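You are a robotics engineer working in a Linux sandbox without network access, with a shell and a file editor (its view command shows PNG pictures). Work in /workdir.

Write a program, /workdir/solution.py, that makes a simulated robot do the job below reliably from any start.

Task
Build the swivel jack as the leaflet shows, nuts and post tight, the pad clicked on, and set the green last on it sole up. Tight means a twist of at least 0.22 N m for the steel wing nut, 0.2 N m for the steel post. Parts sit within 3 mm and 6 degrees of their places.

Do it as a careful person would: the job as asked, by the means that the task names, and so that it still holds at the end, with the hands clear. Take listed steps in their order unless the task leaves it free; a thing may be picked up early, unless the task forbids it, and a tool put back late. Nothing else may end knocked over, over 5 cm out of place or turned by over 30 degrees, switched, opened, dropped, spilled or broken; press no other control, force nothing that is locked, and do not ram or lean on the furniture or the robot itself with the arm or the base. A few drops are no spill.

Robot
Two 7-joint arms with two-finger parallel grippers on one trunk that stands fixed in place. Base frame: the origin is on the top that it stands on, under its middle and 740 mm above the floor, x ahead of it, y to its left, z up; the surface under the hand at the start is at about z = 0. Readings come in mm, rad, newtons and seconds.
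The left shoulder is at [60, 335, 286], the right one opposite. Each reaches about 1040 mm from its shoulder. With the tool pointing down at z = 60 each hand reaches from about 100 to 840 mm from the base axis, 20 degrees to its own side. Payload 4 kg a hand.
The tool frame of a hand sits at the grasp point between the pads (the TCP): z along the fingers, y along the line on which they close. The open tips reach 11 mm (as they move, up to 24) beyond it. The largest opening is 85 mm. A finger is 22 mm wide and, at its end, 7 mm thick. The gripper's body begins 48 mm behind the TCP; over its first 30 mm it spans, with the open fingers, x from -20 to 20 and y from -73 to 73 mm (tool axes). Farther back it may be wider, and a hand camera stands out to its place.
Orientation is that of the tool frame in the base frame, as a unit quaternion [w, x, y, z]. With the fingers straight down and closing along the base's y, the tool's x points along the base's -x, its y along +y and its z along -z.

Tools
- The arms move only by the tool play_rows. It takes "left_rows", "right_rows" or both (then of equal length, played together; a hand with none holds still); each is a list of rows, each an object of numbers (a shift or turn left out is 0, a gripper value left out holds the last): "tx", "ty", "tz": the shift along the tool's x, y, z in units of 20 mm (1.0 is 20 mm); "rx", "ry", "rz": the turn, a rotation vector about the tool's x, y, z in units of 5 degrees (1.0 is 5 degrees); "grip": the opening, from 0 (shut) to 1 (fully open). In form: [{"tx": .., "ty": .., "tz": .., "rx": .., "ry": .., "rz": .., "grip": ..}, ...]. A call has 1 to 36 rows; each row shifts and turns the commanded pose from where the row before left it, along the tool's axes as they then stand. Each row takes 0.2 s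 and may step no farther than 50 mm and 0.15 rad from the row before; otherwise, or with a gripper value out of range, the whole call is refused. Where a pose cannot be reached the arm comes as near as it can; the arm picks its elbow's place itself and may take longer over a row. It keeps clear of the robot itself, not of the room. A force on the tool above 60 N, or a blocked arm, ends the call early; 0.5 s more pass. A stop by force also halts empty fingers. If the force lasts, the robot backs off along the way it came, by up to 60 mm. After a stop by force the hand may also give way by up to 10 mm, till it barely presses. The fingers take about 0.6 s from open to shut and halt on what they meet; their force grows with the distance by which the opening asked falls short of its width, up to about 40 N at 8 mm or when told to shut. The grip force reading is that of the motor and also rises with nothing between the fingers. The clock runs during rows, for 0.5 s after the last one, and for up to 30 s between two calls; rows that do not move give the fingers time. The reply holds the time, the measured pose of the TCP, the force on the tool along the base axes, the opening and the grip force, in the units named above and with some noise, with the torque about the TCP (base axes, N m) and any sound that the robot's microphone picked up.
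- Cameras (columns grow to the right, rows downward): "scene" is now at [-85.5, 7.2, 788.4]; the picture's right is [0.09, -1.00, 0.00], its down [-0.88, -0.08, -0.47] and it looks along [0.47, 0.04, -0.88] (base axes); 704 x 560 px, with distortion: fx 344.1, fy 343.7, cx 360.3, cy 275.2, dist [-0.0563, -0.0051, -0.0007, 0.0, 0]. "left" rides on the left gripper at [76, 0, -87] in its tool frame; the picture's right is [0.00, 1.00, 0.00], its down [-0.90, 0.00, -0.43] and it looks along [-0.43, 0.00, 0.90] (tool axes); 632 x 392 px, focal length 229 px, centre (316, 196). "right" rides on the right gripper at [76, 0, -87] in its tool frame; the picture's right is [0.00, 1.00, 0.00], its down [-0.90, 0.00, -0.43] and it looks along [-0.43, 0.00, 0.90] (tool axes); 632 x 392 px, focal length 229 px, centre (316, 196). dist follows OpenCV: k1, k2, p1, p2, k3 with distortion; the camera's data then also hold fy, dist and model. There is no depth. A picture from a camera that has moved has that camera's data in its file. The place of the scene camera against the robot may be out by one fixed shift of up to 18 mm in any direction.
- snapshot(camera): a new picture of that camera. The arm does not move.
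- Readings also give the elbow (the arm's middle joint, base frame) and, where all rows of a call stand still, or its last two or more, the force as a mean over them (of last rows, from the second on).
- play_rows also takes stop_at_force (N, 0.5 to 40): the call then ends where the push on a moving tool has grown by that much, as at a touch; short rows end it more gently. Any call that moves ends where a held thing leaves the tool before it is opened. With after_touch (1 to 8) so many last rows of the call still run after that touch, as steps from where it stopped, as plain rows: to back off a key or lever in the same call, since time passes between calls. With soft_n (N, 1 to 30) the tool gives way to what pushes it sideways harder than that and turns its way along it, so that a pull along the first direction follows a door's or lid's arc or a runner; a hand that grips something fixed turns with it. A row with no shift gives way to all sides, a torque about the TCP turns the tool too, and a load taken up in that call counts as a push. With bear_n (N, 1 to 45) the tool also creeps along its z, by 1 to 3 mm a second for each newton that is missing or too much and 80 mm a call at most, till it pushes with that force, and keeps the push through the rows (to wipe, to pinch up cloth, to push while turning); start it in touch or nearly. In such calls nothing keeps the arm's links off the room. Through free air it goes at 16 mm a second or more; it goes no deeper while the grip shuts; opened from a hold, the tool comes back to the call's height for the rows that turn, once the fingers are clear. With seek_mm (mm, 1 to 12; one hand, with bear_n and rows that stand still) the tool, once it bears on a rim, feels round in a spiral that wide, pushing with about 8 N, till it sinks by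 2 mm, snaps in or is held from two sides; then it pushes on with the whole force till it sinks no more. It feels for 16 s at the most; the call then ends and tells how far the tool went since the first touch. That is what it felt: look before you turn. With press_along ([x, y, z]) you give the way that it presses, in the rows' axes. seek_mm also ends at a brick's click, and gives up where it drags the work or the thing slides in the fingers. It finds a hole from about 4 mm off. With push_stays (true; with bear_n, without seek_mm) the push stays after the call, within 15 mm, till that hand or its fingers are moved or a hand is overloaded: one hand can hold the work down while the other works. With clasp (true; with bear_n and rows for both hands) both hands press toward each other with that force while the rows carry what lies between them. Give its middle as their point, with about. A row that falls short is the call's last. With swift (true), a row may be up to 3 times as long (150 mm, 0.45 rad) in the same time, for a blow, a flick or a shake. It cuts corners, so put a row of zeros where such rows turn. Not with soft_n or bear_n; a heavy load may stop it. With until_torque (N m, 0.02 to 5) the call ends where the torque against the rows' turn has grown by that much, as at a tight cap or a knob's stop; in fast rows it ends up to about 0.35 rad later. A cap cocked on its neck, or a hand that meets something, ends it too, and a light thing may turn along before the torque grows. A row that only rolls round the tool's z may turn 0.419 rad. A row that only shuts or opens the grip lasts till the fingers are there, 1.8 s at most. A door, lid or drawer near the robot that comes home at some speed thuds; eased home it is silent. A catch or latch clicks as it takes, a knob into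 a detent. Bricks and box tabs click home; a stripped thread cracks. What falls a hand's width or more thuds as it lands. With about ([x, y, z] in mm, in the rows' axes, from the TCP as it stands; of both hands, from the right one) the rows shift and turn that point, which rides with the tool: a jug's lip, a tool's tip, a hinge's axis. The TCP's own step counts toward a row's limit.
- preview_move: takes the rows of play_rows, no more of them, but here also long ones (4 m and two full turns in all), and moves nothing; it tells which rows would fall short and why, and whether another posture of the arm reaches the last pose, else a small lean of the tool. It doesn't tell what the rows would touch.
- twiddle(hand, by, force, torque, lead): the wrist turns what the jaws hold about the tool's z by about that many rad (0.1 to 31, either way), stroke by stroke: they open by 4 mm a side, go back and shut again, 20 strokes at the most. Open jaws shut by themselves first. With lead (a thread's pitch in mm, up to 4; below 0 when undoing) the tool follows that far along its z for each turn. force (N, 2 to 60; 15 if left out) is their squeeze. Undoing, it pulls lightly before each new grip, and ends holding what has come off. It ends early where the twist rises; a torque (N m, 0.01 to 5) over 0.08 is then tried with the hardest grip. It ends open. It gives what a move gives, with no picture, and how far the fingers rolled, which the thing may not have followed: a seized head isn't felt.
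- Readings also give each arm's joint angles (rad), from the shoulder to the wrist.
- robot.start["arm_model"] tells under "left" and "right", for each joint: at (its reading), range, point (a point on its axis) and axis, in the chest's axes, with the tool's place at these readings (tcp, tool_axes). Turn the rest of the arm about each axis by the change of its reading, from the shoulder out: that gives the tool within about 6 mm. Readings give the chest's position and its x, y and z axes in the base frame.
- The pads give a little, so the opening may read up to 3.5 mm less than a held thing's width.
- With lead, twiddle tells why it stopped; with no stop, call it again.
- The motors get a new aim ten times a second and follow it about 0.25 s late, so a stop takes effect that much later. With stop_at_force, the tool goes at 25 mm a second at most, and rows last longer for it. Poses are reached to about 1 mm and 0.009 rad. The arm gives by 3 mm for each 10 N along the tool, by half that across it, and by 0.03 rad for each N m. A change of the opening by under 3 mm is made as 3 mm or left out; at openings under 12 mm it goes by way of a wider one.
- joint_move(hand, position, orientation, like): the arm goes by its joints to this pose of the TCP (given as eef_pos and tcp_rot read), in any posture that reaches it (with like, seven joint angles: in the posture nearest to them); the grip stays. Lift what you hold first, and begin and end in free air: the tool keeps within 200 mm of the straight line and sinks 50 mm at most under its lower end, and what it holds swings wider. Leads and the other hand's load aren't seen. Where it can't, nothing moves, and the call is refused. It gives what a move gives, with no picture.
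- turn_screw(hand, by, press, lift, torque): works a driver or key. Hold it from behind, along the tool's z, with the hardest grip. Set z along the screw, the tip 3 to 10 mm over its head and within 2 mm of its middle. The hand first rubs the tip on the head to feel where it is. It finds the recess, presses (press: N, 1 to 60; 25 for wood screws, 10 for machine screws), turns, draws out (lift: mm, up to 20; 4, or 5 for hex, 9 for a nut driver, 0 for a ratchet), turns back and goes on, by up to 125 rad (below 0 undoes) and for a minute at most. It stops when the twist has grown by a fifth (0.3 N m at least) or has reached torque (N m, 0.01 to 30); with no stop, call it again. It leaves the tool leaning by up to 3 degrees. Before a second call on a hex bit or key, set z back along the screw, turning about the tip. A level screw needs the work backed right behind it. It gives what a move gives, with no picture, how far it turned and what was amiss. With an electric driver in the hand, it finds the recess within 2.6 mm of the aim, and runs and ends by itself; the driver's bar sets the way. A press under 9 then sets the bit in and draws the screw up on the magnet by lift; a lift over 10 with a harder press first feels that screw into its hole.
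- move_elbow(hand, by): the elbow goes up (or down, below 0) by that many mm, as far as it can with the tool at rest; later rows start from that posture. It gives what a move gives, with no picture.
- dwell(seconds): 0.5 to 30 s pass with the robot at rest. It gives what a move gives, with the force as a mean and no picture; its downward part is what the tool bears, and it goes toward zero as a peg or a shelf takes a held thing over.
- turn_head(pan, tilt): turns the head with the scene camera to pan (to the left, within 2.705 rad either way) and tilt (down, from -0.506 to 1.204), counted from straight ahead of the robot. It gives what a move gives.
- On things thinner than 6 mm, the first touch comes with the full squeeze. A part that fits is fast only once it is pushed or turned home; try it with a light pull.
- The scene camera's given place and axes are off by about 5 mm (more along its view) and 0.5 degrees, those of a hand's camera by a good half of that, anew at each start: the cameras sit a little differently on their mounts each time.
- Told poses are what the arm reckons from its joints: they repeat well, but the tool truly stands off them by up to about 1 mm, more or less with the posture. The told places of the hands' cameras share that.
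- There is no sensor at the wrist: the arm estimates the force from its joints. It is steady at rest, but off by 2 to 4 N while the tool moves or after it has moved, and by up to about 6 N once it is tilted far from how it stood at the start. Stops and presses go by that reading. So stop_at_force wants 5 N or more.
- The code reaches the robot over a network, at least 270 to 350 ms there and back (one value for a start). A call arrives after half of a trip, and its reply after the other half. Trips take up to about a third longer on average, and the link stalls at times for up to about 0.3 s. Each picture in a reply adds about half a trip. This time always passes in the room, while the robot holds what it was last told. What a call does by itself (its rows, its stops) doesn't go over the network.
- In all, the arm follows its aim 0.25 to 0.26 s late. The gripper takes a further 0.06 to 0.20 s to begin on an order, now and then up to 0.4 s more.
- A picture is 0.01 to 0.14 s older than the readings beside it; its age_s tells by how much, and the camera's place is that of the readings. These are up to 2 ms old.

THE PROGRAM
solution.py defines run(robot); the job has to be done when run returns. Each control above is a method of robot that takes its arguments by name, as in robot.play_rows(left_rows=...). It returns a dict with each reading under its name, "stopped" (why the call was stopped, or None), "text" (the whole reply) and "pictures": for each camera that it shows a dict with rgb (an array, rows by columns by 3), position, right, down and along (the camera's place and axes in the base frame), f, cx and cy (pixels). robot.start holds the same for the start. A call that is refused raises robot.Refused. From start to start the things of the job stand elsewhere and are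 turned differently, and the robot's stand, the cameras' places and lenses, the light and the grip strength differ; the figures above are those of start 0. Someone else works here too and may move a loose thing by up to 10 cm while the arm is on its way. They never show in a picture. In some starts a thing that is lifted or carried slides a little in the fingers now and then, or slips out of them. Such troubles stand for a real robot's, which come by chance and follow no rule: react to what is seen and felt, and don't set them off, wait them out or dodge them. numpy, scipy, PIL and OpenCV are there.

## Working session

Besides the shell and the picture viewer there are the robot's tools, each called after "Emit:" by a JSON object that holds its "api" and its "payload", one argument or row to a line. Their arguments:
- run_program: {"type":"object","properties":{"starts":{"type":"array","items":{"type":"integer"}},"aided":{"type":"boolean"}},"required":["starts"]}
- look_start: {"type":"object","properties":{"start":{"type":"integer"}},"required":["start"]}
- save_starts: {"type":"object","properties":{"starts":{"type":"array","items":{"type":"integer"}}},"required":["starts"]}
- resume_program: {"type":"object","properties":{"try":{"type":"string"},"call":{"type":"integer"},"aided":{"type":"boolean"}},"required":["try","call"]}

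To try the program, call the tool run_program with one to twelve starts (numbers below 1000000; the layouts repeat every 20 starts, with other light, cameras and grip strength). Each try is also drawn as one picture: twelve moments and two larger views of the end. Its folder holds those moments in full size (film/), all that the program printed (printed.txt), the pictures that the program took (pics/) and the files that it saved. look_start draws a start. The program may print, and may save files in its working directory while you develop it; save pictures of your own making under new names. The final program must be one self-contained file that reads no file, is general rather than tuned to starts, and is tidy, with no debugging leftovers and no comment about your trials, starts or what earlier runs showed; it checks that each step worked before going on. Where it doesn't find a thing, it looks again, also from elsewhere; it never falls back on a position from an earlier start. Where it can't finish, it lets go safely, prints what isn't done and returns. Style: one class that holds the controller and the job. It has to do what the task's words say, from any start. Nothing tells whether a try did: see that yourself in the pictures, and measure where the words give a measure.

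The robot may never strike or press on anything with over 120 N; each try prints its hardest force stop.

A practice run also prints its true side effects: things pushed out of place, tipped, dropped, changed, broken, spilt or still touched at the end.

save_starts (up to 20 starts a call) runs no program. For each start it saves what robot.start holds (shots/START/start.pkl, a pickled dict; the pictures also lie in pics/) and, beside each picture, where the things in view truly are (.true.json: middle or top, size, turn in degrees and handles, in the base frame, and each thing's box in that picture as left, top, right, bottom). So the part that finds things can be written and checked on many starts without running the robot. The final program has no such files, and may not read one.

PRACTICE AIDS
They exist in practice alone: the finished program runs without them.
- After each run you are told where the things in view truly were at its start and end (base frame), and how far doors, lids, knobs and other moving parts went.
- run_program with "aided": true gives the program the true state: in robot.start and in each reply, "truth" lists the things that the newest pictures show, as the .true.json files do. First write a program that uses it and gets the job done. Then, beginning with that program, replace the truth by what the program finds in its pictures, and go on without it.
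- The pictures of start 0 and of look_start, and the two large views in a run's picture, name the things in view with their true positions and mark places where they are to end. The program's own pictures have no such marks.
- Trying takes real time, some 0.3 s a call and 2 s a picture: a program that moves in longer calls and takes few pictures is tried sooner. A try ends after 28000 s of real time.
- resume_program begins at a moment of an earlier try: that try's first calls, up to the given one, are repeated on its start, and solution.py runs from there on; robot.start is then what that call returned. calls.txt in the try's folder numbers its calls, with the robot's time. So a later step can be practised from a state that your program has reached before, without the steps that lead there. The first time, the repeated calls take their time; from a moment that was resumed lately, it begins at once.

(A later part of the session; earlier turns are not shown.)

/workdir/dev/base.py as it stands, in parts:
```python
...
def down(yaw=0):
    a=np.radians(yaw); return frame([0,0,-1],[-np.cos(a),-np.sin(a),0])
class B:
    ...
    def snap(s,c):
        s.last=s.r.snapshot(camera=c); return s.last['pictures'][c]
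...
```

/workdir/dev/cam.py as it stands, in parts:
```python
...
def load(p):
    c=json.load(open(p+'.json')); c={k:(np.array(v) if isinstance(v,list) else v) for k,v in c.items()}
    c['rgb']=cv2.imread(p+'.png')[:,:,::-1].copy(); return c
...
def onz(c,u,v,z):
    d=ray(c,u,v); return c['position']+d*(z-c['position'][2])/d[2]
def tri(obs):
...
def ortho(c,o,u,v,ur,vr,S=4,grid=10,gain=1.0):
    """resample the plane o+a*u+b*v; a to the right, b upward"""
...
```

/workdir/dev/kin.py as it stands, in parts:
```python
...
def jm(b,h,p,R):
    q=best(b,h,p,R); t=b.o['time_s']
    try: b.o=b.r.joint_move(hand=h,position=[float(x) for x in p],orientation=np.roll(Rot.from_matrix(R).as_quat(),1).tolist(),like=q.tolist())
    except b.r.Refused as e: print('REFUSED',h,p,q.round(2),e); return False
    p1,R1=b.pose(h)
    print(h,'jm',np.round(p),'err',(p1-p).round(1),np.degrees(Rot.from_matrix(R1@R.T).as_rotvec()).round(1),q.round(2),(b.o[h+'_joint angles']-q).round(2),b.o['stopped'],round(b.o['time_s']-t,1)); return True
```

View /workdir/view/a.png

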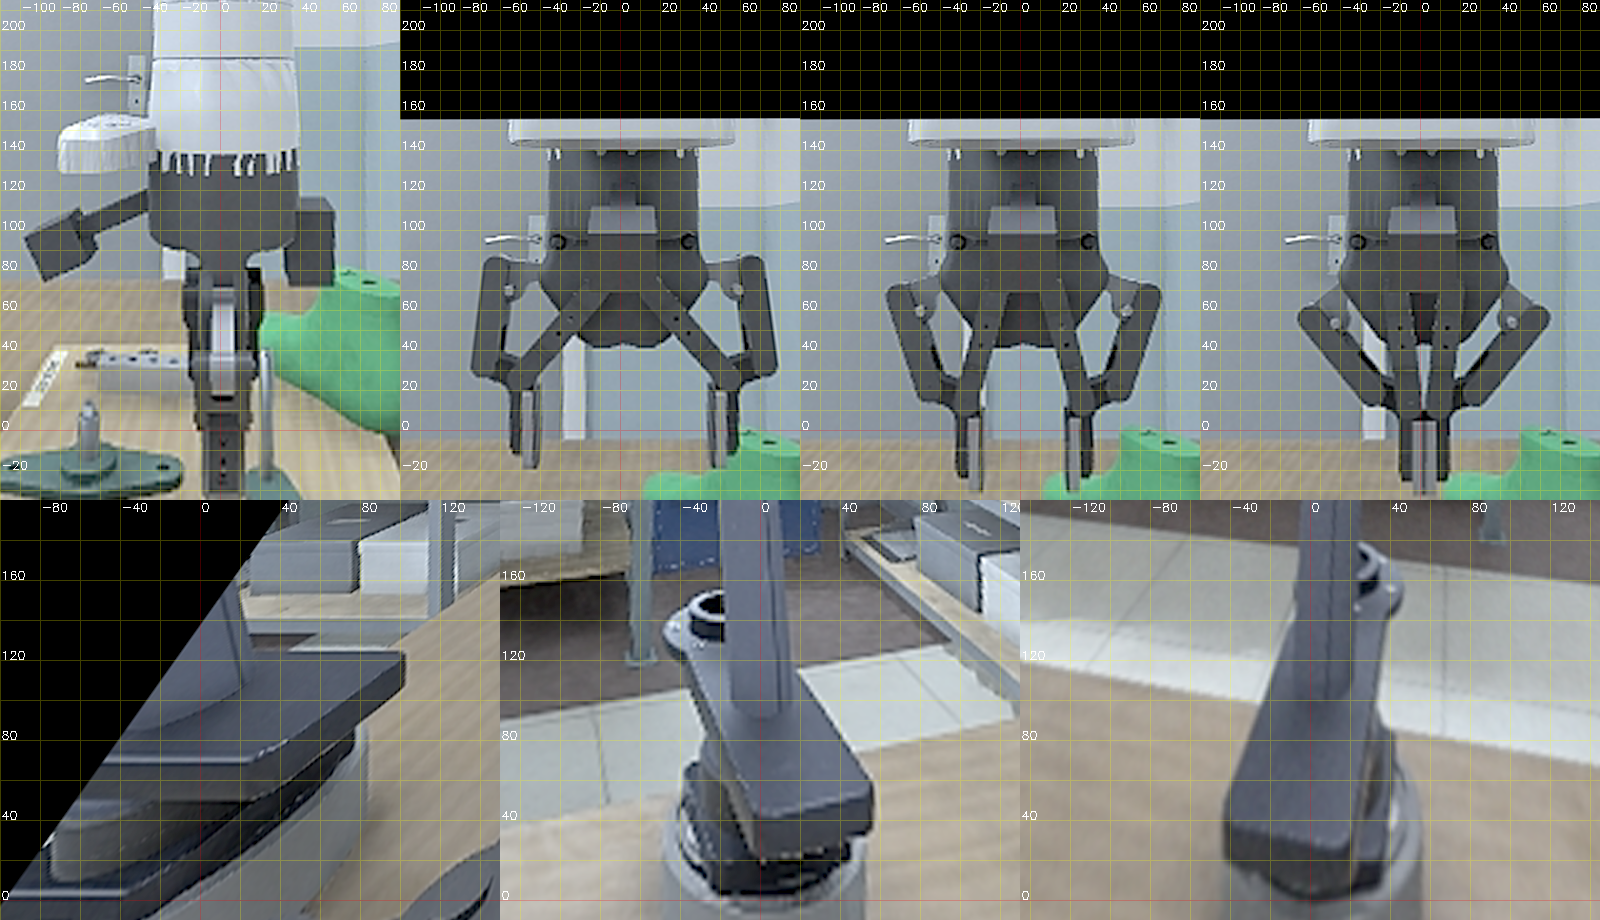

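```bash
cd /workdir; sed -i "s/^    print(h,'jm'.*/    return True/" dev/kin.py; cat >> dev/kin.py <<'E'
def vw(b,h,P,dist,yaw=0,tilt=0,ang=12):
    R=down(yaw)@Rot.from_rotvec([0,-np.radians(tilt),0]).as_matrix()
    a=np.radians(ang); d=R@np.array([-np.sin(a),0,np.cos(a)])
    p=np.array(P,float)-d*dist-R@np.array([76,0,-87.])
    if jm(b,h,p,R): b.snap(h)
E
cat dev/base.py dev/kin.py > solution.py; cat >> solution.py <<'E'
def run(robot):
    np.set_printoptions(suppress=True,linewidth=200)
    b=B(robot); L='left';Rr='right'
    jm(b,Rr,[250,-600,300],down(-30))
    jm(b,L,[330,60,200],down(0))
    for d in [(0,0,0)]*3+[(.3,0,0)]*4+[(0,-.3,0)]*4+[(1,1,0),(-1,-1,0),(0,0,1),(0,0,-1),(20,0,0),(-20,0,0)]:
        b.o=robot.play_rows(left_rows=[dict(tx=-d[0]/20,ty=d[1]/20,tz=-d[2]/20)]); print(d,b.o['left_eef_pos'],b.o['left_tcp_rot'],b.o['left_wrist_force'],b.o['time_s'])
    for yaw in (0,90,180,270): vw(b,L,[251,63,22],230,yaw,ang=8)
    for yaw in (270,180,90): vw(b,L,[251,63,22],260,yaw,-10,ang=20)
    vw(b,L,[251,100,25],190,90,35,20)
    vw(b,L,[251,80,25],200,0,35,20)
    vw(b,L,[253,258,35],200,90,35,20)
    vw(b,L,[398,169,55],230,0,35,15)
    vw(b,L,[398,169,55],230,30,0,15)
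    for yaw,tilt in ((0,0),(30,30),(80,35),(120,40),(120,0),(210,0),(210,30),(300,35),(300,0),(255,30),(165,30)):
        vw(b,L,[441,410,70],270,yaw,tilt,12)
    vw(b,L,[260,410,25],200,180,0,12)
    vw(b,L,[260,410,25],200,100,30,12)
    jm(b,L,[300,600,300],down(30))
    jm(b,Rr,[330,-200,250],down(0))
    for P in [(342,-334,21),(184,-101,21)]:
        for yaw,tilt in ((0,0),(90,0),(90,30),(180,0)):
            vw(b,Rr,P,150,yaw,tilt)
    vw(b,Rr,(200,-280,21),200,180,0)
    vw(b,Rr,(460,-200,30),160,0,40)
    vw(b,Rr,(450,-100,30),160,0,45)
    vw(b,Rr,(450,-180,30),180,70,40)
E
```

```text
(no output)
```

Emit:
{"api": "run_program", "payload": {
  "starts": [0],
  "aided": true
}}

```text
start 0: the program crashed; ended at 206 s after 83 calls; force stops 0; side effects: none; picture: runs/007_start0/film.png
truly, at the start (base frame, mm): spindle foot middle [253.0, 258.0, 40.0], turned -90.0 degrees; steel washer middle [223.0, 435.0, 22.0], turned -90.0 degrees; steel washer middle [273.0, 435.0, 22.0], turned -90.0 degrees; index block middle [284.0, 389.0, 25.0], turned 85.0 degrees; brass bearing ring middle [174.0, -301.0, 16.0], turned -48.0 degrees; swivel arm middle [398.0, 169.0, 63.0], turned 105.0 degrees; black collar middle [276.0, -253.0, 16.0], turned 170.0 degrees; brass last pin middle [438.0, -127.0, 33.0], turned -90.0 degrees; red index pin middle [484.0, -180.0, 26.0], turned 165.0 degrees; long toe sleeve middle [491.0, -234.0, 29.0], turned 31.0 degrees; yellow spacer middle [233.0, -118.0, 17.0], turned -162.0 degrees; yellow spacer middle [334.0, -100.0, 17.0], turned -7.0 degrees; toe saddle middle [447.0, -74.0, 23.0], turned -14.0 degrees; green last middle [441.0, 410.0, 66.0], turned 121.0 degrees; steel wing nut middle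 [184.0, -101.0, 21.0], turned 176.0 degrees; steel wing nut middle [342.0, -334.0, 21.0], turned -126.0 degrees
truly, at the end (base frame, mm): spindle foot middle [253.0, 258.0, 40.0], turned -90.0 degrees; steel washer middle [223.0, 435.0, 22.0], turned -90.0 degrees; steel washer middle [273.0, 435.0, 22.0], turned -90.0 degrees; index block middle [284.0, 389.0, 25.0], turned 85.0 degrees; brass bearing ring middle [174.0, -301.0, 16.0], turned -48.0 degrees; swivel arm middle [398.0, 169.0, 63.0], turned 105.0 degrees; black collar middle [276.0, -253.0, 16.0], turned 170.0 degrees; red index pin middle [484.0, -180.0, 26.0], turned 165.0 degrees; long toe sleeve middle [491.0, -234.0, 29.0], turned 31.0 degrees; yellow spacer middle [233.0, -118.0, 17.0], turned -162.0 degrees; yellow spacer middle [334.0, -100.0, 17.0], turned -7.0 degrees; green last middle [441.0, 410.0, 66.0], turned 121.0 degrees; steel wing nut middle [184.0, -101.0, 21.0], turned 176.0 degrees; steel wing nut middle [342.0, -334.0, 21.0], turned -126.0 degrees; steel post middle [129.0, -88.0, 14.0], turned -47.0 degrees; rubber toe pad middle [419.0, -251.0, 18.0], turned 120.0 degrees
(0, 0, 0) [330.3, 59.8, 200.2] [-0.002, 0.0, 1.0, 0.002] [0.8, 1.1, -0.4] 5.8
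(0, 0, 0) [330.3, 59.8, 200.2] [-0.002, 0.0, 1.0, 0.002] [1.0, 1.4, -0.2] 6.8
(0, 0, 0) [330.3, 59.8, 200.2] [-0.002, 0.0, 1.0, 0.002] [0.9, 1.2, -0.3] 7.9
(0.3, 0, 0) [330.3, 59.8, 200.2] [-0.002, 0.0, 1.0, 0.002] [0.9, 1.2, -0.4] 8.9
(0.3, 0, 0) [330.3, 59.8, 200.2] [-0.002, 0.0, 1.0, 0.002] [1.0, 1.2, -0.4] 10.0
(0.3, 0, 0) [331.1, 60.1, 200.2] [-0.002, 0.0, 1.0, 0.002] [0.4, 1.6, -0.4] 11.1
(0.3, 0, 0) [331.0, 60.0, 200.2] [-0.002, 0.0, 1.0, 0.002] [0.4, 1.8, -0.4] 12.2
(0, -0.3, 0) [331.0, 60.0, 200.2] [-0.002, 0.0, 1.0, 0.002] [0.4, 1.6, -0.3] 13.2
(0, -0.3, 0) [331.3, 58.9, 200.0] [-0.002, 0.0, 1.0, 0.002] [0.1, 1.4, 0.4] 14.3
(0, -0.3, 0) [331.4, 59.0, 200.1] [-0.002, 0.0, 1.0, 0.002] [0.2, 1.4, 0.5] 15.3
(0, -0.3, 0) [331.4, 59.0, 200.1] [-0.002, 0.0, 1.0, 0.002] [0.1, 1.4, 0.4] 16.4
(1, 1, 0) [332.3, 60.2, 199.8] [-0.002, 0.0, 1.0, 0.002] [0.7, 2.2, 0.1] 17.5
(-1, -1, 0) [331.0, 58.8, 200.2] [-0.002, 0.0, 1.0, 0.002] [0.4, 0.3, -0.3] 18.5
(0, 0, 1) [331.2, 58.9, 201.1] [-0.002, 0.0, 1.0, 0.002] [0.6, 0.3, -1.0] 19.6
(0, 0, -1) [331.1, 59.1, 199.8] [-0.002, 0.0, 1.0, 0.002] [-0.8, 0.4, -1.1] 20.7
(20, 0, 0) [350.9, 58.8, 199.9] [-0.003, 0.0, 1.0, 0.002] [-0.3, 0.1, 0.0] 21.8
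(-20, 0, 0) [331.4, 58.9, 199.9] [-0.001, 0.001, 1.0, 0.002] [0.1, 2.2, 0.5] 22.8
Traceback (most recent call last):
  File "solution.py", line 101, in run
    vw(b,Rr,P,150,yaw,tilt)
    ~~^^^^^^^^^^^^^^^^^^^^^
  File "solution.py", line 78, in vw
    if jm(b,h,p,R): b.snap(h)
       ~~^^^^^^^^^
  File "solution.py", line 69, in jm
    q=best(b,h,p,R); t=b.o['time_s']
  File "solution.py", line 67, in best
    return Q[np.argmin(c)]
             ~~~~~~~~~^^^
ValueError: attempt to get argmin of an empty sequence
```

```bash
cd /workdir; cat dev/base.py dev/kin.py > solution.py; cat >> solution.py <<'E'
def run(robot):
    np.set_printoptions(suppress=True,linewidth=200)
    b=B(robot); L='left';Rr='right'
    jm(b,L,[300,600,300],down(30))
    jm(b,Rr,[330,-100,250],down(0))
    for yaw in (0,-90,-180,90): vw(b,Rr,[251,63,22],230,yaw,ang=8)
    for yaw,tilt in ((0,0),(-90,0),(-90,30),(-180,0),(-180,30),(0,-15)):
        vw(b,Rr,(184,-101,21),160,yaw,tilt)
    for yaw,tilt in ((0,0),(-90,0),(-180,30),(-130,30)):
        vw(b,Rr,(342,-334,21),160,yaw,tilt)
    vw(b,Rr,(220,-280,21),220,0,-15)
    vw(b,Rr,(450,-180,30),180,-70,0)
    vw(b,Rr,(450,-180,30),180,-40,35)
    vw(b,Rr,(470,-200,30),170,0,35)
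    vw(b,Rr,(450,-100,30),170,0,35)
E
cat > dev/vis.py <<'E'
import cv2
import numpy as np
from types import SimpleNamespace as Record
from scipy.spatial import ConvexHull
from scipy.spatial.transform import Rotation

UP = np.array([0.0, 0.0, 1.0])


def unit(v):
    return v / np.maximum(np.linalg.norm(v, axis=-1, keepdims=True), 1e-9)


def pose(at=(0, 0, 0), turn=(0, 0, 0)):
    """A 4x4 pose from a place and a rotation vector in degrees or a rotation matrix."""
    out = np.eye(4)
    out[:3, 3] = at
    out[:3, :3] = turn if np.ndim(turn) == 2 else Rotation.from_rotvec(np.radians(turn)).as_matrix()
    return out


def inverse(T):
    return pose(-T[:3, :3].T @ T[:3, 3], T[:3, :3].T)


def apply(T, points):
    return np.asarray(points, float) @ T[:3, :3].T + T[:3, 3]


def disc(r, x=0.0, y=0.0, sides=24):
    a = np.arange(sides) * 2 * np.pi / sides
    r = r / np.cos(np.pi / sides) ** 0.7
    return np.c_[x + r * np.cos(a), y + r * np.sin(a)]


def prism(outline, low, high):
    outline = np.vstack(outline)
    return np.vstack([np.c_[outline, np.full(len(outline), z)] for z in (low, high)])


def turned(*profile, x=0.0, y=0.0):
    return np.vstack([np.c_[disc(r, x, y), np.full(24, z)] for r, z in profile])


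def slab(length, width, low, high, corner=0.0, x=0.0, y=0.0):
    return prism([disc(corner, x + i * (length / 2 - corner), y + j * (width / 2 - corner), 12)
                  for i in (-1, 1) for j in (-1, 1)], low, high)


def solid(points):
    hull = ConvexHull(points)
    return Record(hull=hull, corners=hull.points[hull.vertices], planes=np.unique(hull.equations.round(4), axis=0))


def depth_in(piece, points):
    return -(points @ piece.planes[:, :3].T + piece.planes[:, 3]).max(-1)


def model(pieces, holes=(), marks=(), step=2.5):
    """Convex pieces (colour, points), round holes (x, y, radius, low, high) and printed outlines."""
    solids = []
    for colour, points in pieces:
        solids.append(solid(points))
        solids[-1].colour = colour
    rows = []
    for piece in solids:
        hull, mine = piece.hull, []
        for i, around in enumerate(hull.neighbors):
            for k, j in enumerate(around):
                n1, n2 = hull.equations[i, :3], hull.equations[j, :3]
                if i < j and n1 @ n2 < 0.9999:
                    a, b = hull.points[np.delete(hull.simplices[i], k)]
                    length = np.linalg.norm(b - a)
                    count = max(1, round(length / step))
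                    mine += [[*(a + (b - a) * (t + 0.5) / count), *(b - a) / count, *n1, *n2, n1 @ n2 < 0.6]
                             for t in range(count)]
        mine = np.array(mine)
        for other in solids:
            if other is not piece:
                mine = mine[depth_in(other, mine[:, :3]) < 0.2]
        rows += list(mine)
    lines = [(disc(r, x, y, 16), z, side) for x, y, r, low, high in holes
             for z, side in ((low, -1), (high, 1)) if z is not None]
    for outline, z, side in lines + [(np.array(m, float), z, 1) for m, z in marks]:
        for a, b in zip(outline, np.roll(outline, 1, 0)):
            count = max(1, round(np.linalg.norm(b - a) / step))
            rows += [[*(a + (b - a) * (t + 0.5) / count), z, *(b - a) / count, 0, 0, 0, side, 0, 0, side, 1]
                     for t in range(count)]
    rows = np.array(rows, float)
    corners = np.vstack([s.corners for s in solids])
    middle = (corners.min(0) + corners.max(0)) / 2
    return Record(solids=solids, holes=holes, points=rows[:, :3], tangents=rows[:, 3:6], first=rows[:, 6:9],
                  second=rows[:, 9:12], crease=rows[:, 12] > 0, corners=corners, middle=middle,
                  radius=np.linalg.norm(corners - middle, axis=1).max())


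def project(view, points):
    local = (points - view.T[:3, 3]) @ view.T[:3, :3]
    depth = np.maximum(local[..., 2:], 1.0)
    return local[..., :2] / depth * view.f + view.centre, depth[..., 0]


def hidden_by(shape, eye, points):
    hidden = np.zeros(len(points), bool)
    for piece in shape.solids:
        near = points @ piece.planes[:, :3].T + piece.planes[:, 3] + 0.15
        fall = near - (piece.planes[:, :3] @ eye + piece.planes[:, 3] + 0.15)
        t = near / np.where(np.abs(fall) < 1e-9, 1e-9, fall)
        enter = np.where(fall > 0, t, 0.0).max(1)
        leave = np.where(fall > 0, 1.0, t).min(1)
        hidden |= enter < leave
    return hidden


def visible_edges(shape, T, view, others=()):
    eye = apply(inverse(T), view.T[:3, 3])
    toward = eye - shape.points
    a, b = (toward * shape.first).sum(1) > 0, (toward * shape.second).sum(1) > 0
    index = np.flatnonzero((a != b) | (shape.crease & a))
    pixel, depth = project(view, apply(T, shape.points[index]))
    height, width = view.free.shape
    inside = (depth > 20) & (pixel > 3).all(1) & (pixel < (width - 4, height - 4)).all(1)
    index, pixel = index[inside], pixel[inside].round().astype(int)
    index = index[view.free[pixel[:, 1], pixel[:, 0]]]
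    index = index[~hidden_by(shape, eye, shape.points[index])]
    for other, place in others:
        back = inverse(place)
        index = index[~hidden_by(other, apply(back, view.T[:3, 3]), apply(back @ T, shape.points[index]))]
    return index


def match_edges(shape, T, view, index, reach):
    points = apply(T, shape.points[index])
    pixel, depth = project(view, points)
    along = project(view, points + shape.tangents[index] @ T[:3, :3].T)[0] - pixel
    normal = unit(along)[:, ::-1] * (1, -1)
    offsets = np.arange(-reach - 1, reach + 1.01, 0.5)
    at = (pixel[:, None] + offsets[:, None] * normal[:, None]).astype(np.float32)
    profile = cv2.remap(view.tones, at[..., 0], at[..., 1], cv2.INTER_LINEAR, borderMode=cv2.BORDER_REPLICATE)
    slope = np.linalg.norm(profile[:, 2:] - profile[:, :-2], axis=2)
    left, mid, right = slope[:, :-2], slope[:, 1:-1], slope[:, 2:]
    strength = mid / (mid + 0.06) * ((mid >= left) & (mid >= right))
    best = (strength * np.exp(-0.5 * (offsets[2:-2] / (0.6 * reach)) ** 2)).argmax(1)
    rows = np.arange(len(index))
    left, mid, right = left[rows, best], mid[rows, best], right[rows, best]
    miss = offsets[2:-2][best] + 0.25 * np.clip((right - left) / np.maximum(2 * mid - left - right, 1e-6), -1, 1)
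    sight = (pixel - view.centre) / view.f
    pull = np.c_[normal, -(normal * sight).sum(1)] * (view.f / depth)[:, None] @ view.T[:3, :3].T
    return Record(points=points, pull=pull, miss=miss, pixel=pixel, normal=normal,
                  length=np.minimum(np.linalg.norm(along, axis=1), 4.0), strength=strength[rows, best] ** 2)


def twist(T, step, centre):
    turn = Rotation.from_rotvec(step[3:]).as_matrix()
    return pose(centre + step[:3] - turn @ centre, turn) @ T


def fit(shape, T, views, slack=(30, 30, 30, 30, 30, 30), reaches=(8, 6, 4, 3, 2, 2), others=(), axes=np.eye(3)):
    frame = np.kron(np.eye(2), axes)
    prior = frame @ np.diag(1 / (np.array(slack) * np.repeat([1, np.pi / 180], 3)) ** 2) @ frame.T
    moved = np.zeros(6)
    for reach in reaches:
        centre = apply(T, shape.middle)
        found = [match_edges(shape, T, view, index, reach) for view in views
                 for index in [visible_edges(shape, T, view, others)] if len(index)]
        if not found:
            break
        J = np.vstack([np.c_[m.pull, np.cross(m.points - centre, m.pull)] for m in found])
        miss = np.concatenate([m.miss for m in found])
        trust = np.concatenate([m.strength * m.length for m in found]) * 0.3
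        step = np.zeros(6)
        for _ in range(4):
            weight = trust / (1 + ((miss - J @ step) / (0.25 * reach)) ** 2)
            step = np.linalg.solve(J.T * weight @ J + prior, J.T * weight @ miss - prior @ moved)
        moved += step
        T = twist(T, step, centre)
    return T


def support(shape, T, views, others=()):
    got = total = 0.0
    for view in views:
        index = visible_edges(shape, T, view, others)
        if len(index):
            m = match_edges(shape, T, view, index, 2)
            got += (m.length * m.strength * np.exp(-0.5 * (m.miss / 0.7) ** 2)).sum()
            total += m.length.sum()
    return got / (total + 5)


def calibrate(items, views, rounds=(10, 8, 5, 3, 2, 2, 2)):
    mount = np.eye(4)
    n = 6 + 6 * len(items)
    for reach in rounds:
        Js, miss, trust = [], [], []
        for view in views:
            view.T = view.told @ mount
            for k, (shape, T) in enumerate(items):
                index = visible_edges(shape, T, view, [it for it in items if it[0] is not shape])
                if len(index) < 10: continue
                m = match_edges(shape, T, view, index, reach)
                J = np.zeros((len(index), n)); R = view.T[:3, :3]
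                J[:, :6] = -np.c_[m.pull @ R, np.cross(m.points - view.T[:3, 3], m.pull) @ R]
                J[:, 6 + 6 * k:12 + 6 * k] = np.c_[m.pull, np.cross(m.points - T[:3, 3], m.pull)]
                Js.append(J); miss.append(m.miss); trust.append(m.strength * m.length)
        J, miss, trust = np.vstack(Js), np.concatenate(miss), np.concatenate(trust)
        prior = np.diag(np.tile([.01, .01, .01, 100, 100, 100], n // 6))
        step = np.zeros(n)
        for _ in range(4):
            weight = trust / (1 + ((miss - J @ step) / (0.25 * reach)) ** 2)
            step = np.linalg.solve(J.T * weight @ J + prior, J.T * weight @ miss)
        mount = mount @ pose(step[:3], np.degrees(step[3:6]))
        for k, it in enumerate(items):
            it[1] = twist(it[1], step[6 + 6 * k:12 + 6 * k], it[1][:3, 3].copy())
    for view in views: view.T = view.told @ mount
    return mount, np.median(np.abs(miss))
E
cat > dev/dv.py <<'E'
import sys,glob,json;sys.path.append('dev')
from vis import *
import cam
np.set_printoptions(suppress=True,precision=2,linewidth=200)
def mkview(p):
    c=cam.load(p); R=np.column_stack([c['right'],c['down'],c['along']]); R=Rotation.from_matrix(R).as_matrix()
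    v=Record(name=p,rgb=c['rgb'],T=pose(c['position'],R),f=c['f'],centre=np.array([c['cx']-.5,c['cy']-.5])); v.told=v.T.copy()
    v.tones=cv2.GaussianBlur(np.sqrt(c['rgb'].astype('f4')/255),(0,0),.6)
    free=np.ones(c['rgb'].shape[:2],np.uint8)
    cv2.fillPoly(free,[np.array([[0,392],[0,380],[85,302],[150,285],[212,225],[250,225],[250,270],[228,310],[228,345],[405,345],[405,310],[385,270],[385,225],[430,225],[490,285],[550,300],[632,370],[632,392]])],0)
    v.free=free>0
    return v
def views(run,cam_): return [mkview(f[:-4]) for f in sorted(glob.glob(f'runs/{run}*/pics/*_{cam_}.png'))]
def asc(v): return dict(position=v.T[:3,3],right=v.T[:3,0],down=v.T[:3,1],along=v.T[:3,2],f=v.f,cx=v.centre[0]+.5,cy=v.centre[1]+.5,rgb=v.rgb)
def overlay(v,items,size=300,others=(),pad=1.25):
    shape,T=items[0]; px,_=project(v,apply(T,shape.corners)); c=(px.min(0)+px.max(0))/2; S=size/(np.ptp(px,axis=0).max()*pad+6)
    M=np.array([[S,0,size/2-S*c[0]],[0,S,size/2-S*c[1]]]); im=cv2.warpAffine(v.rgb[:,:,::-1],M,(size,size),flags=cv2.INTER_CUBIC)
    for shape,T in items:
        for p in project(v,apply(T,shape.points[visible_edges(shape,T,v,others)]))[0]:
            q=(p*S+M[:,2]); cv2.circle(im,tuple((q*16).astype(int)),12,(255,0,255),-1,cv2.LINE_AA,4)
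    cv2.putText(im,v.name.split('/')[-1],(2,10),0,.35,(0,255,255),1)
    return im
def sheet(ims,cols,out='view/a.png'):
    h=max(i.shape[0] for i in ims); w=max(i.shape[1] for i in ims); M=np.zeros((-(-len(ims)//cols)*h,cols*w,3),'u1')
    for k,i in enumerate(ims): M[k//cols*h:k//cols*h+i.shape[0],k%cols*w:k%cols*w+i.shape[1]]=i
    cv2.imwrite(out,M)
def rv(T): return np.r_[T[:3,3],np.degrees(Rotation.from_matrix(T[:3,:3]).as_rotvec())]
E
python3 -c "
import sys;sys.path.append('dev')
from dv import *
V=views('007','left');print([v.name[-8:-5] for v in V])
v=V[1]
sheet([cam.ortho(asc(V[2]),(251,63,z),[0,-1,0],[1,0,0],(-140,140),(-85,85),3) for z in (22,)]+[cam.ortho(asc(V[4]),(251,63,z),[0,-1,0],[1,0,0],(-140,140),(-85,85),3) for z in (22,)],2)
"
```

```text
['000', '025', '028', '031', '034', '036', '039', '042', '044', '047', '049', '052', '054', '057', '060', '063', '065', '068', '071', '073', '076', '078', '081', '083', '086', '088']
```

Emit:
{"api": "run_program", "payload": {
  "starts": [0],
  "aided": true
}}

```text
start 0: the program ran to its end; ended at 142 s after 40 calls; force stops 0; side effects: none; picture: runs/008_start0/film.png
truly, at the start (base frame, mm): spindle foot middle [253.0, 258.0, 40.0], turned -90.0 degrees; steel washer middle [223.0, 435.0, 22.0], turned -90.0 degrees; steel washer middle [273.0, 435.0, 22.0], turned -90.0 degrees; index block middle [284.0, 389.0, 25.0], turned 85.0 degrees; brass bearing ring middle [174.0, -301.0, 16.0], turned -48.0 degrees; swivel arm middle [398.0, 169.0, 63.0], turned 105.0 degrees; black collar middle [276.0, -253.0, 16.0], turned 170.0 degrees; brass last pin middle [438.0, -127.0, 33.0], turned -90.0 degrees; red index pin middle [484.0, -180.0, 26.0], turned 165.0 degrees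; long toe sleeve middle [491.0, -234.0, 29.0], turned 31.0 degrees; yellow spacer middle [233.0, -118.0, 17.0], turned -162.0 degrees; yellow spacer middle [334.0, -100.0, 17.0], turned -7.0 degrees; toe saddle middle [447.0, -74.0, 23.0], turned -14.0 degrees; green last middle [441.0, 410.0, 66.0], turned 121.0 degrees; steel wing nut middle [184.0, -101.0, 21.0], turned 176.0 degrees; steel wing nut middle [342.0, -334.0, 21.0], turned -126.0 degrees
truly, at the end (base frame, mm): spindle foot middle [253.0, 258.0, 40.0], turned -90.0 degrees; steel washer middle [223.0, 435.0, 22.0], turned -90.0 degrees; steel washer middle [273.0, 435.0, 22.0], turned -90.0 degrees; index block middle [284.0, 389.0, 25.0], turned 85.0 degrees; brass bearing ring middle [174.0, -301.0, 16.0], turned -48.0 degrees; swivel arm middle [398.0, 169.0, 63.0], turned 105.0 degrees; black collar middle [276.0, -253.0, 16.0], turned 170.0 degrees; brass last pin middle [438.0, -127.0, 33.0], turned -90.0 degrees; red index pin middle [484.0, -180.0, 26.0], turned 165.0 degrees; long toe sleeve middle [491.0, -234.0, 29.0], turned 31.0 degrees; yellow spacer middle [233.0, -118.0, 17.0], turned -162.0 degrees; yellow spacer middle [334.0, -100.0, 17.0], turned -7.0 degrees; toe saddle middle [447.0, -74.0, 23.0], turned -14.0 degrees; green last middle [441.0, 410.0, 66.0], turned 121.0 degrees; steel wing nut middle [184.0, -101.0, 21.0], turned 176.0 degrees; steel wing nut middle [342.0, -334.0, 21.0], turned -126.0 degrees
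```

View /workdir/view/a.png

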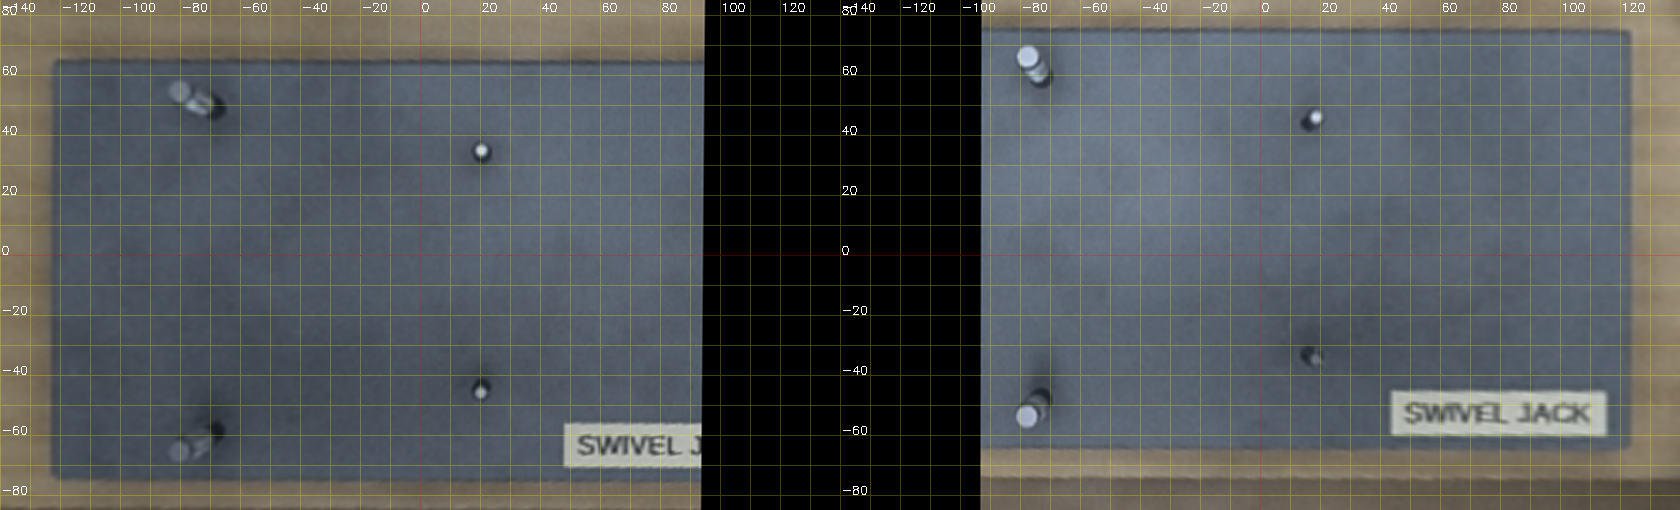

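```bash
cd /workdir; cat > dev/dims.py <<'E'
import sys;sys.path.append('dev')
from dv import *
import pickle
def rect(x0,x1,y0,y1): return [(x0,y0),(x1,y0),(x1,y1),(x0,y1)]
def bed(L=240,W=140,H=10,sx=-70,sy=54,sh=36,dx=18,dy=39,dh=20,l0=45,l1=116,l2=-65,l3=-51):
    return model([('bed',slab(L,W,0,H,2))]+[('steel',turned((4,H),(4,sh-1),(3.2,sh),x=sx,y=s*sy)) for s in(-1,1)]+[('steel',turned((3,H),(3,dh-1),(2,dh),x=dx,y=s*dy)) for s in(-1,1)],marks=[(rect(l0,l1,l2,l3),H)])
def tune(build,p,T,V,keys=None,steps=(1,.5,.25),slack=(3,3,.01,.01,.01,3),others=()):
    def val(p):
        s=build(**p); T2=fit(s,T,V,slack,(3,2),others); return support(s,T2,V,others),T2
    best,T=val(p)
    for st in steps:
        for k in keys or p:
            for sg in (1,-1):
                n=0
                while n<8:
                    q=dict(p);q[k]+=sg*st; v,T2=val(q)
                    if v<=best: break
                    best,p,T=v,q,T2;n+=1
                if n: break
    print(build.__name__,round(best,3),p,rv(T),flush=True); return p,T
def defaults(f):
    import inspect; return {k:v.default for k,v in inspect.signature(f).parameters.items()}
if __name__=='__main__':
    VL=views('007','left'); VR=views('008','right'); p=defaults(bed)
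    for it in range(2):
        items=[[bed(**p),pose((251,63,12),(0,0,-90))]]
        mL,e=calibrate(items,VL[1:13]); print('L',rv(mL),e,rv(items[0][1])); TL=items[0][1]
        items=[[bed(**p),pose((251,63,12),(0,0,-90))]]
        mR,e=calibrate(items,VR[1:10]); print('R',rv(mR),e,rv(items[0][1]))
        p,_=tune(bed,p,TL,VL[1:10],slack=(3,3,3,.01,.01,3),steps=(1,.5) if it==0 else (.5,.25))
    pickle.dump((mL,mR),open('dev/m0.pkl','wb'))
    s=bed(**p)
    for v in VL[1:13]: print(v.name[-8:-5],rv(fit(s,TL,[v],(3,3,3,.01,.01,3))))
    sheet([overlay(v,[(s,TL)],600,pad=.9) for v in (VL[2],VL[8],VL[9])],3)
E
time python3 dev/dims.py
```

```text
L [-6.21  1.06  3.8   0.05  0.21  0.08] 0.5099800149910152 [251.23  66.19  11.03   0.38   0.51 -89.95]
R [-1.52 -3.45  2.02  0.53  0.4  -0.21] 0.4561929441988468 [251.38  64.76   7.54   0.17   0.02 -89.64]
bed 0.254 {'L': 240.5, 'W': 139.5, 'H': 11, 'sx': -69.5, 'sy': 55, 'sh': 26.0, 'dx': 21.5, 'dy': 38, 'dh': 15.0, 'l0': 48.5, 'l1': 114.5, 'l2': -65.5, 'l3': -51} [251.48  66.37   9.98   0.3    0.47 -89.98]
L [-5.67  1.21  3.02 -0.02  0.11 -0.02] 0.4199795350432396 [251.43  67.14  10.6    0.09   0.17 -89.94]
R [-3.58  0.04 -1.22  0.88  0.78  0.11] 0.4753430178388953 [251.24  65.44  10.98   2.03  -0.96 -89.72]
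bed 0.264 {'L': 241.25, 'W': 139.75, 'H': 11.25, 'sx': -69.0, 'sy': 55, 'sh': 26.25, 'dx': 22.0, 'dy': 38.25, 'dh': 15.25, 'l0': 49.0, 'l1': 113.75, 'l2': -65.0, 'l3': -50.5} [251.3   66.78  10.36   0.1    0.15 -90.06]
025 [251.32  66.97  10.29   0.09   0.17 -89.94]
028 [251.26  66.6   10.13   0.09   0.17 -90.09]
031 [251.16  66.68  10.69   0.09   0.16 -90.06]
034 [251.32  66.32  10.01   0.09   0.17 -90.08]
036 [251.48  67.18  10.35   0.09   0.17 -90.06]
039 [251.42  66.68  10.56   0.09   0.17 -90.06]
042 [251.34  66.89  10.16   0.09   0.17 -90.09]
044 [251.42  67.92  10.1    0.09   0.16 -90.42]
047 [250.77  65.69  11.11   0.09   0.16 -90.07]
049 [251.53  67.41   9.62   0.09   0.17 -90.1 ]
052 [250.86  66.86  10.45   0.09   0.17 -90.  ]
054 [249.88  66.87  11.06   0.09   0.17 -89.84]
real	0m9.636s
user	0m9.601s
sys	0m0.180s
```

View /workdir/view/a.png

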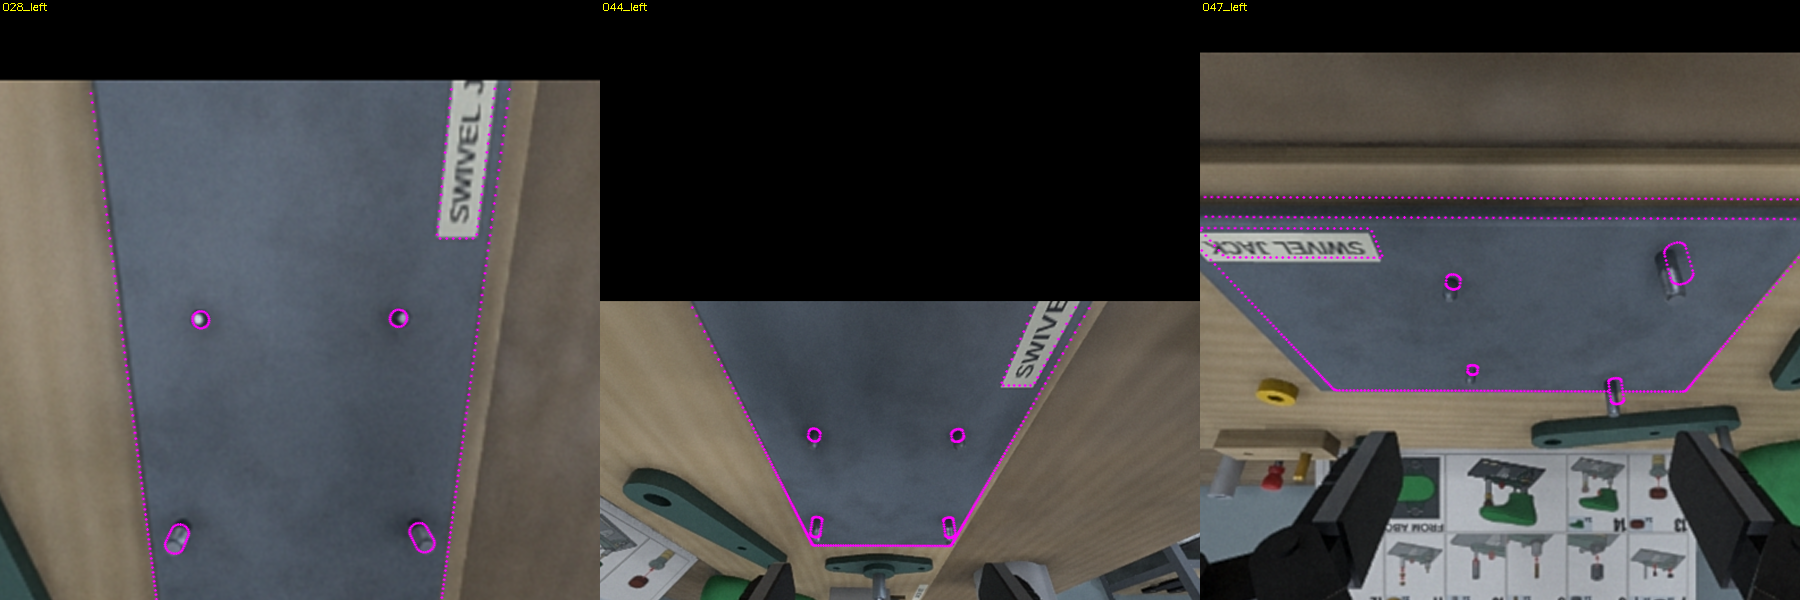

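```bash
cd /workdir; sed -i 's/def bed(L=240,W=140,H=10,sx=-70,sy=54,sh=36,dx=18,dy=39,dh=20,l0=45,l1=116,l2=-65,l3=-51)/def bed(L=250,W=140,H=10,sx=-73,sy=54,sh=36,dx=18,dy=39,dh=22,l0=45,l1=116,l2=-65,l3=-51)/; s/p,_=tune(bed,p,TL,VL\[1:10\],/p,_=tune(bed,p,TL,VL[1:10],keys=[k for k in p if k not in ("sh","dh")],/' dev/dims.py; python3 dev/dims.py
```

```text
L [-5.57  1.12  2.92 -0.05  0.09 -0.07] 0.3388686776161194 [251.3   62.61  11.29   0.08   0.11 -90.  ]
R [-0.6  -1.06 -1.62  0.65  0.15 -0.16] 0.402334101498127 [251.64  63.33  11.89  -1.01   0.34 -89.81]
bed 0.285 {'L': 250, 'W': 140, 'H': 11, 'sx': -70, 'sy': 53, 'sh': 36, 'dx': 18, 'dy': 38, 'dh': 22, 'l0': 45, 'l1': 116, 'l2': -65, 'l3': -50.5} [251.29  62.56  10.48   0.08   0.11 -90.03]
L [-5.84  0.91  2.9  -0.08  0.15 -0.03] 0.29875871539115906 [251.28  62.59  10.37  -0.02   0.11 -90.04]
R [-0.56 -1.31 -1.48  0.61  0.13 -0.16] 0.3758108392357826 [251.52  63.36  10.62  -0.78   0.14 -89.85]
bed 0.289 {'L': 250, 'W': 139.75, 'H': 11.75, 'sx': -70, 'sy': 53, 'sh': 36, 'dx': 18.25, 'dy': 37.75, 'dh': 22, 'l0': 45, 'l1': 116.25, 'l2': -65, 'l3': -50.5} [251.32  62.62   9.77  -0.02   0.11 -90.04]
025 [251.27  62.76   9.71  -0.02   0.11 -89.91]
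028 [251.31  62.48   9.53  -0.02   0.11 -90.07]
031 [251.23  62.66   9.84  -0.02   0.11 -90.08]
034 [251.27  62.59   9.51  -0.02   0.11 -90.03]
036 [251.49  63.     9.7   -0.02   0.11 -90.04]
039 [251.42  62.52   9.87  -0.02   0.11 -90.06]
042 [251.36  62.55   9.79  -0.02   0.11 -90.06]
044 [251.45  63.71   9.58  -0.02   0.11 -90.3 ]
047 [252.28  62.27  10.12  -0.02   0.11 -89.3 ]
049 [251.78  62.91   9.21  -0.02   0.11 -90.02]
052 [251.25  62.48   9.34  -0.02   0.11 -89.98]
054 [249.96  62.51  10.29  -0.02   0.11 -89.94]
```

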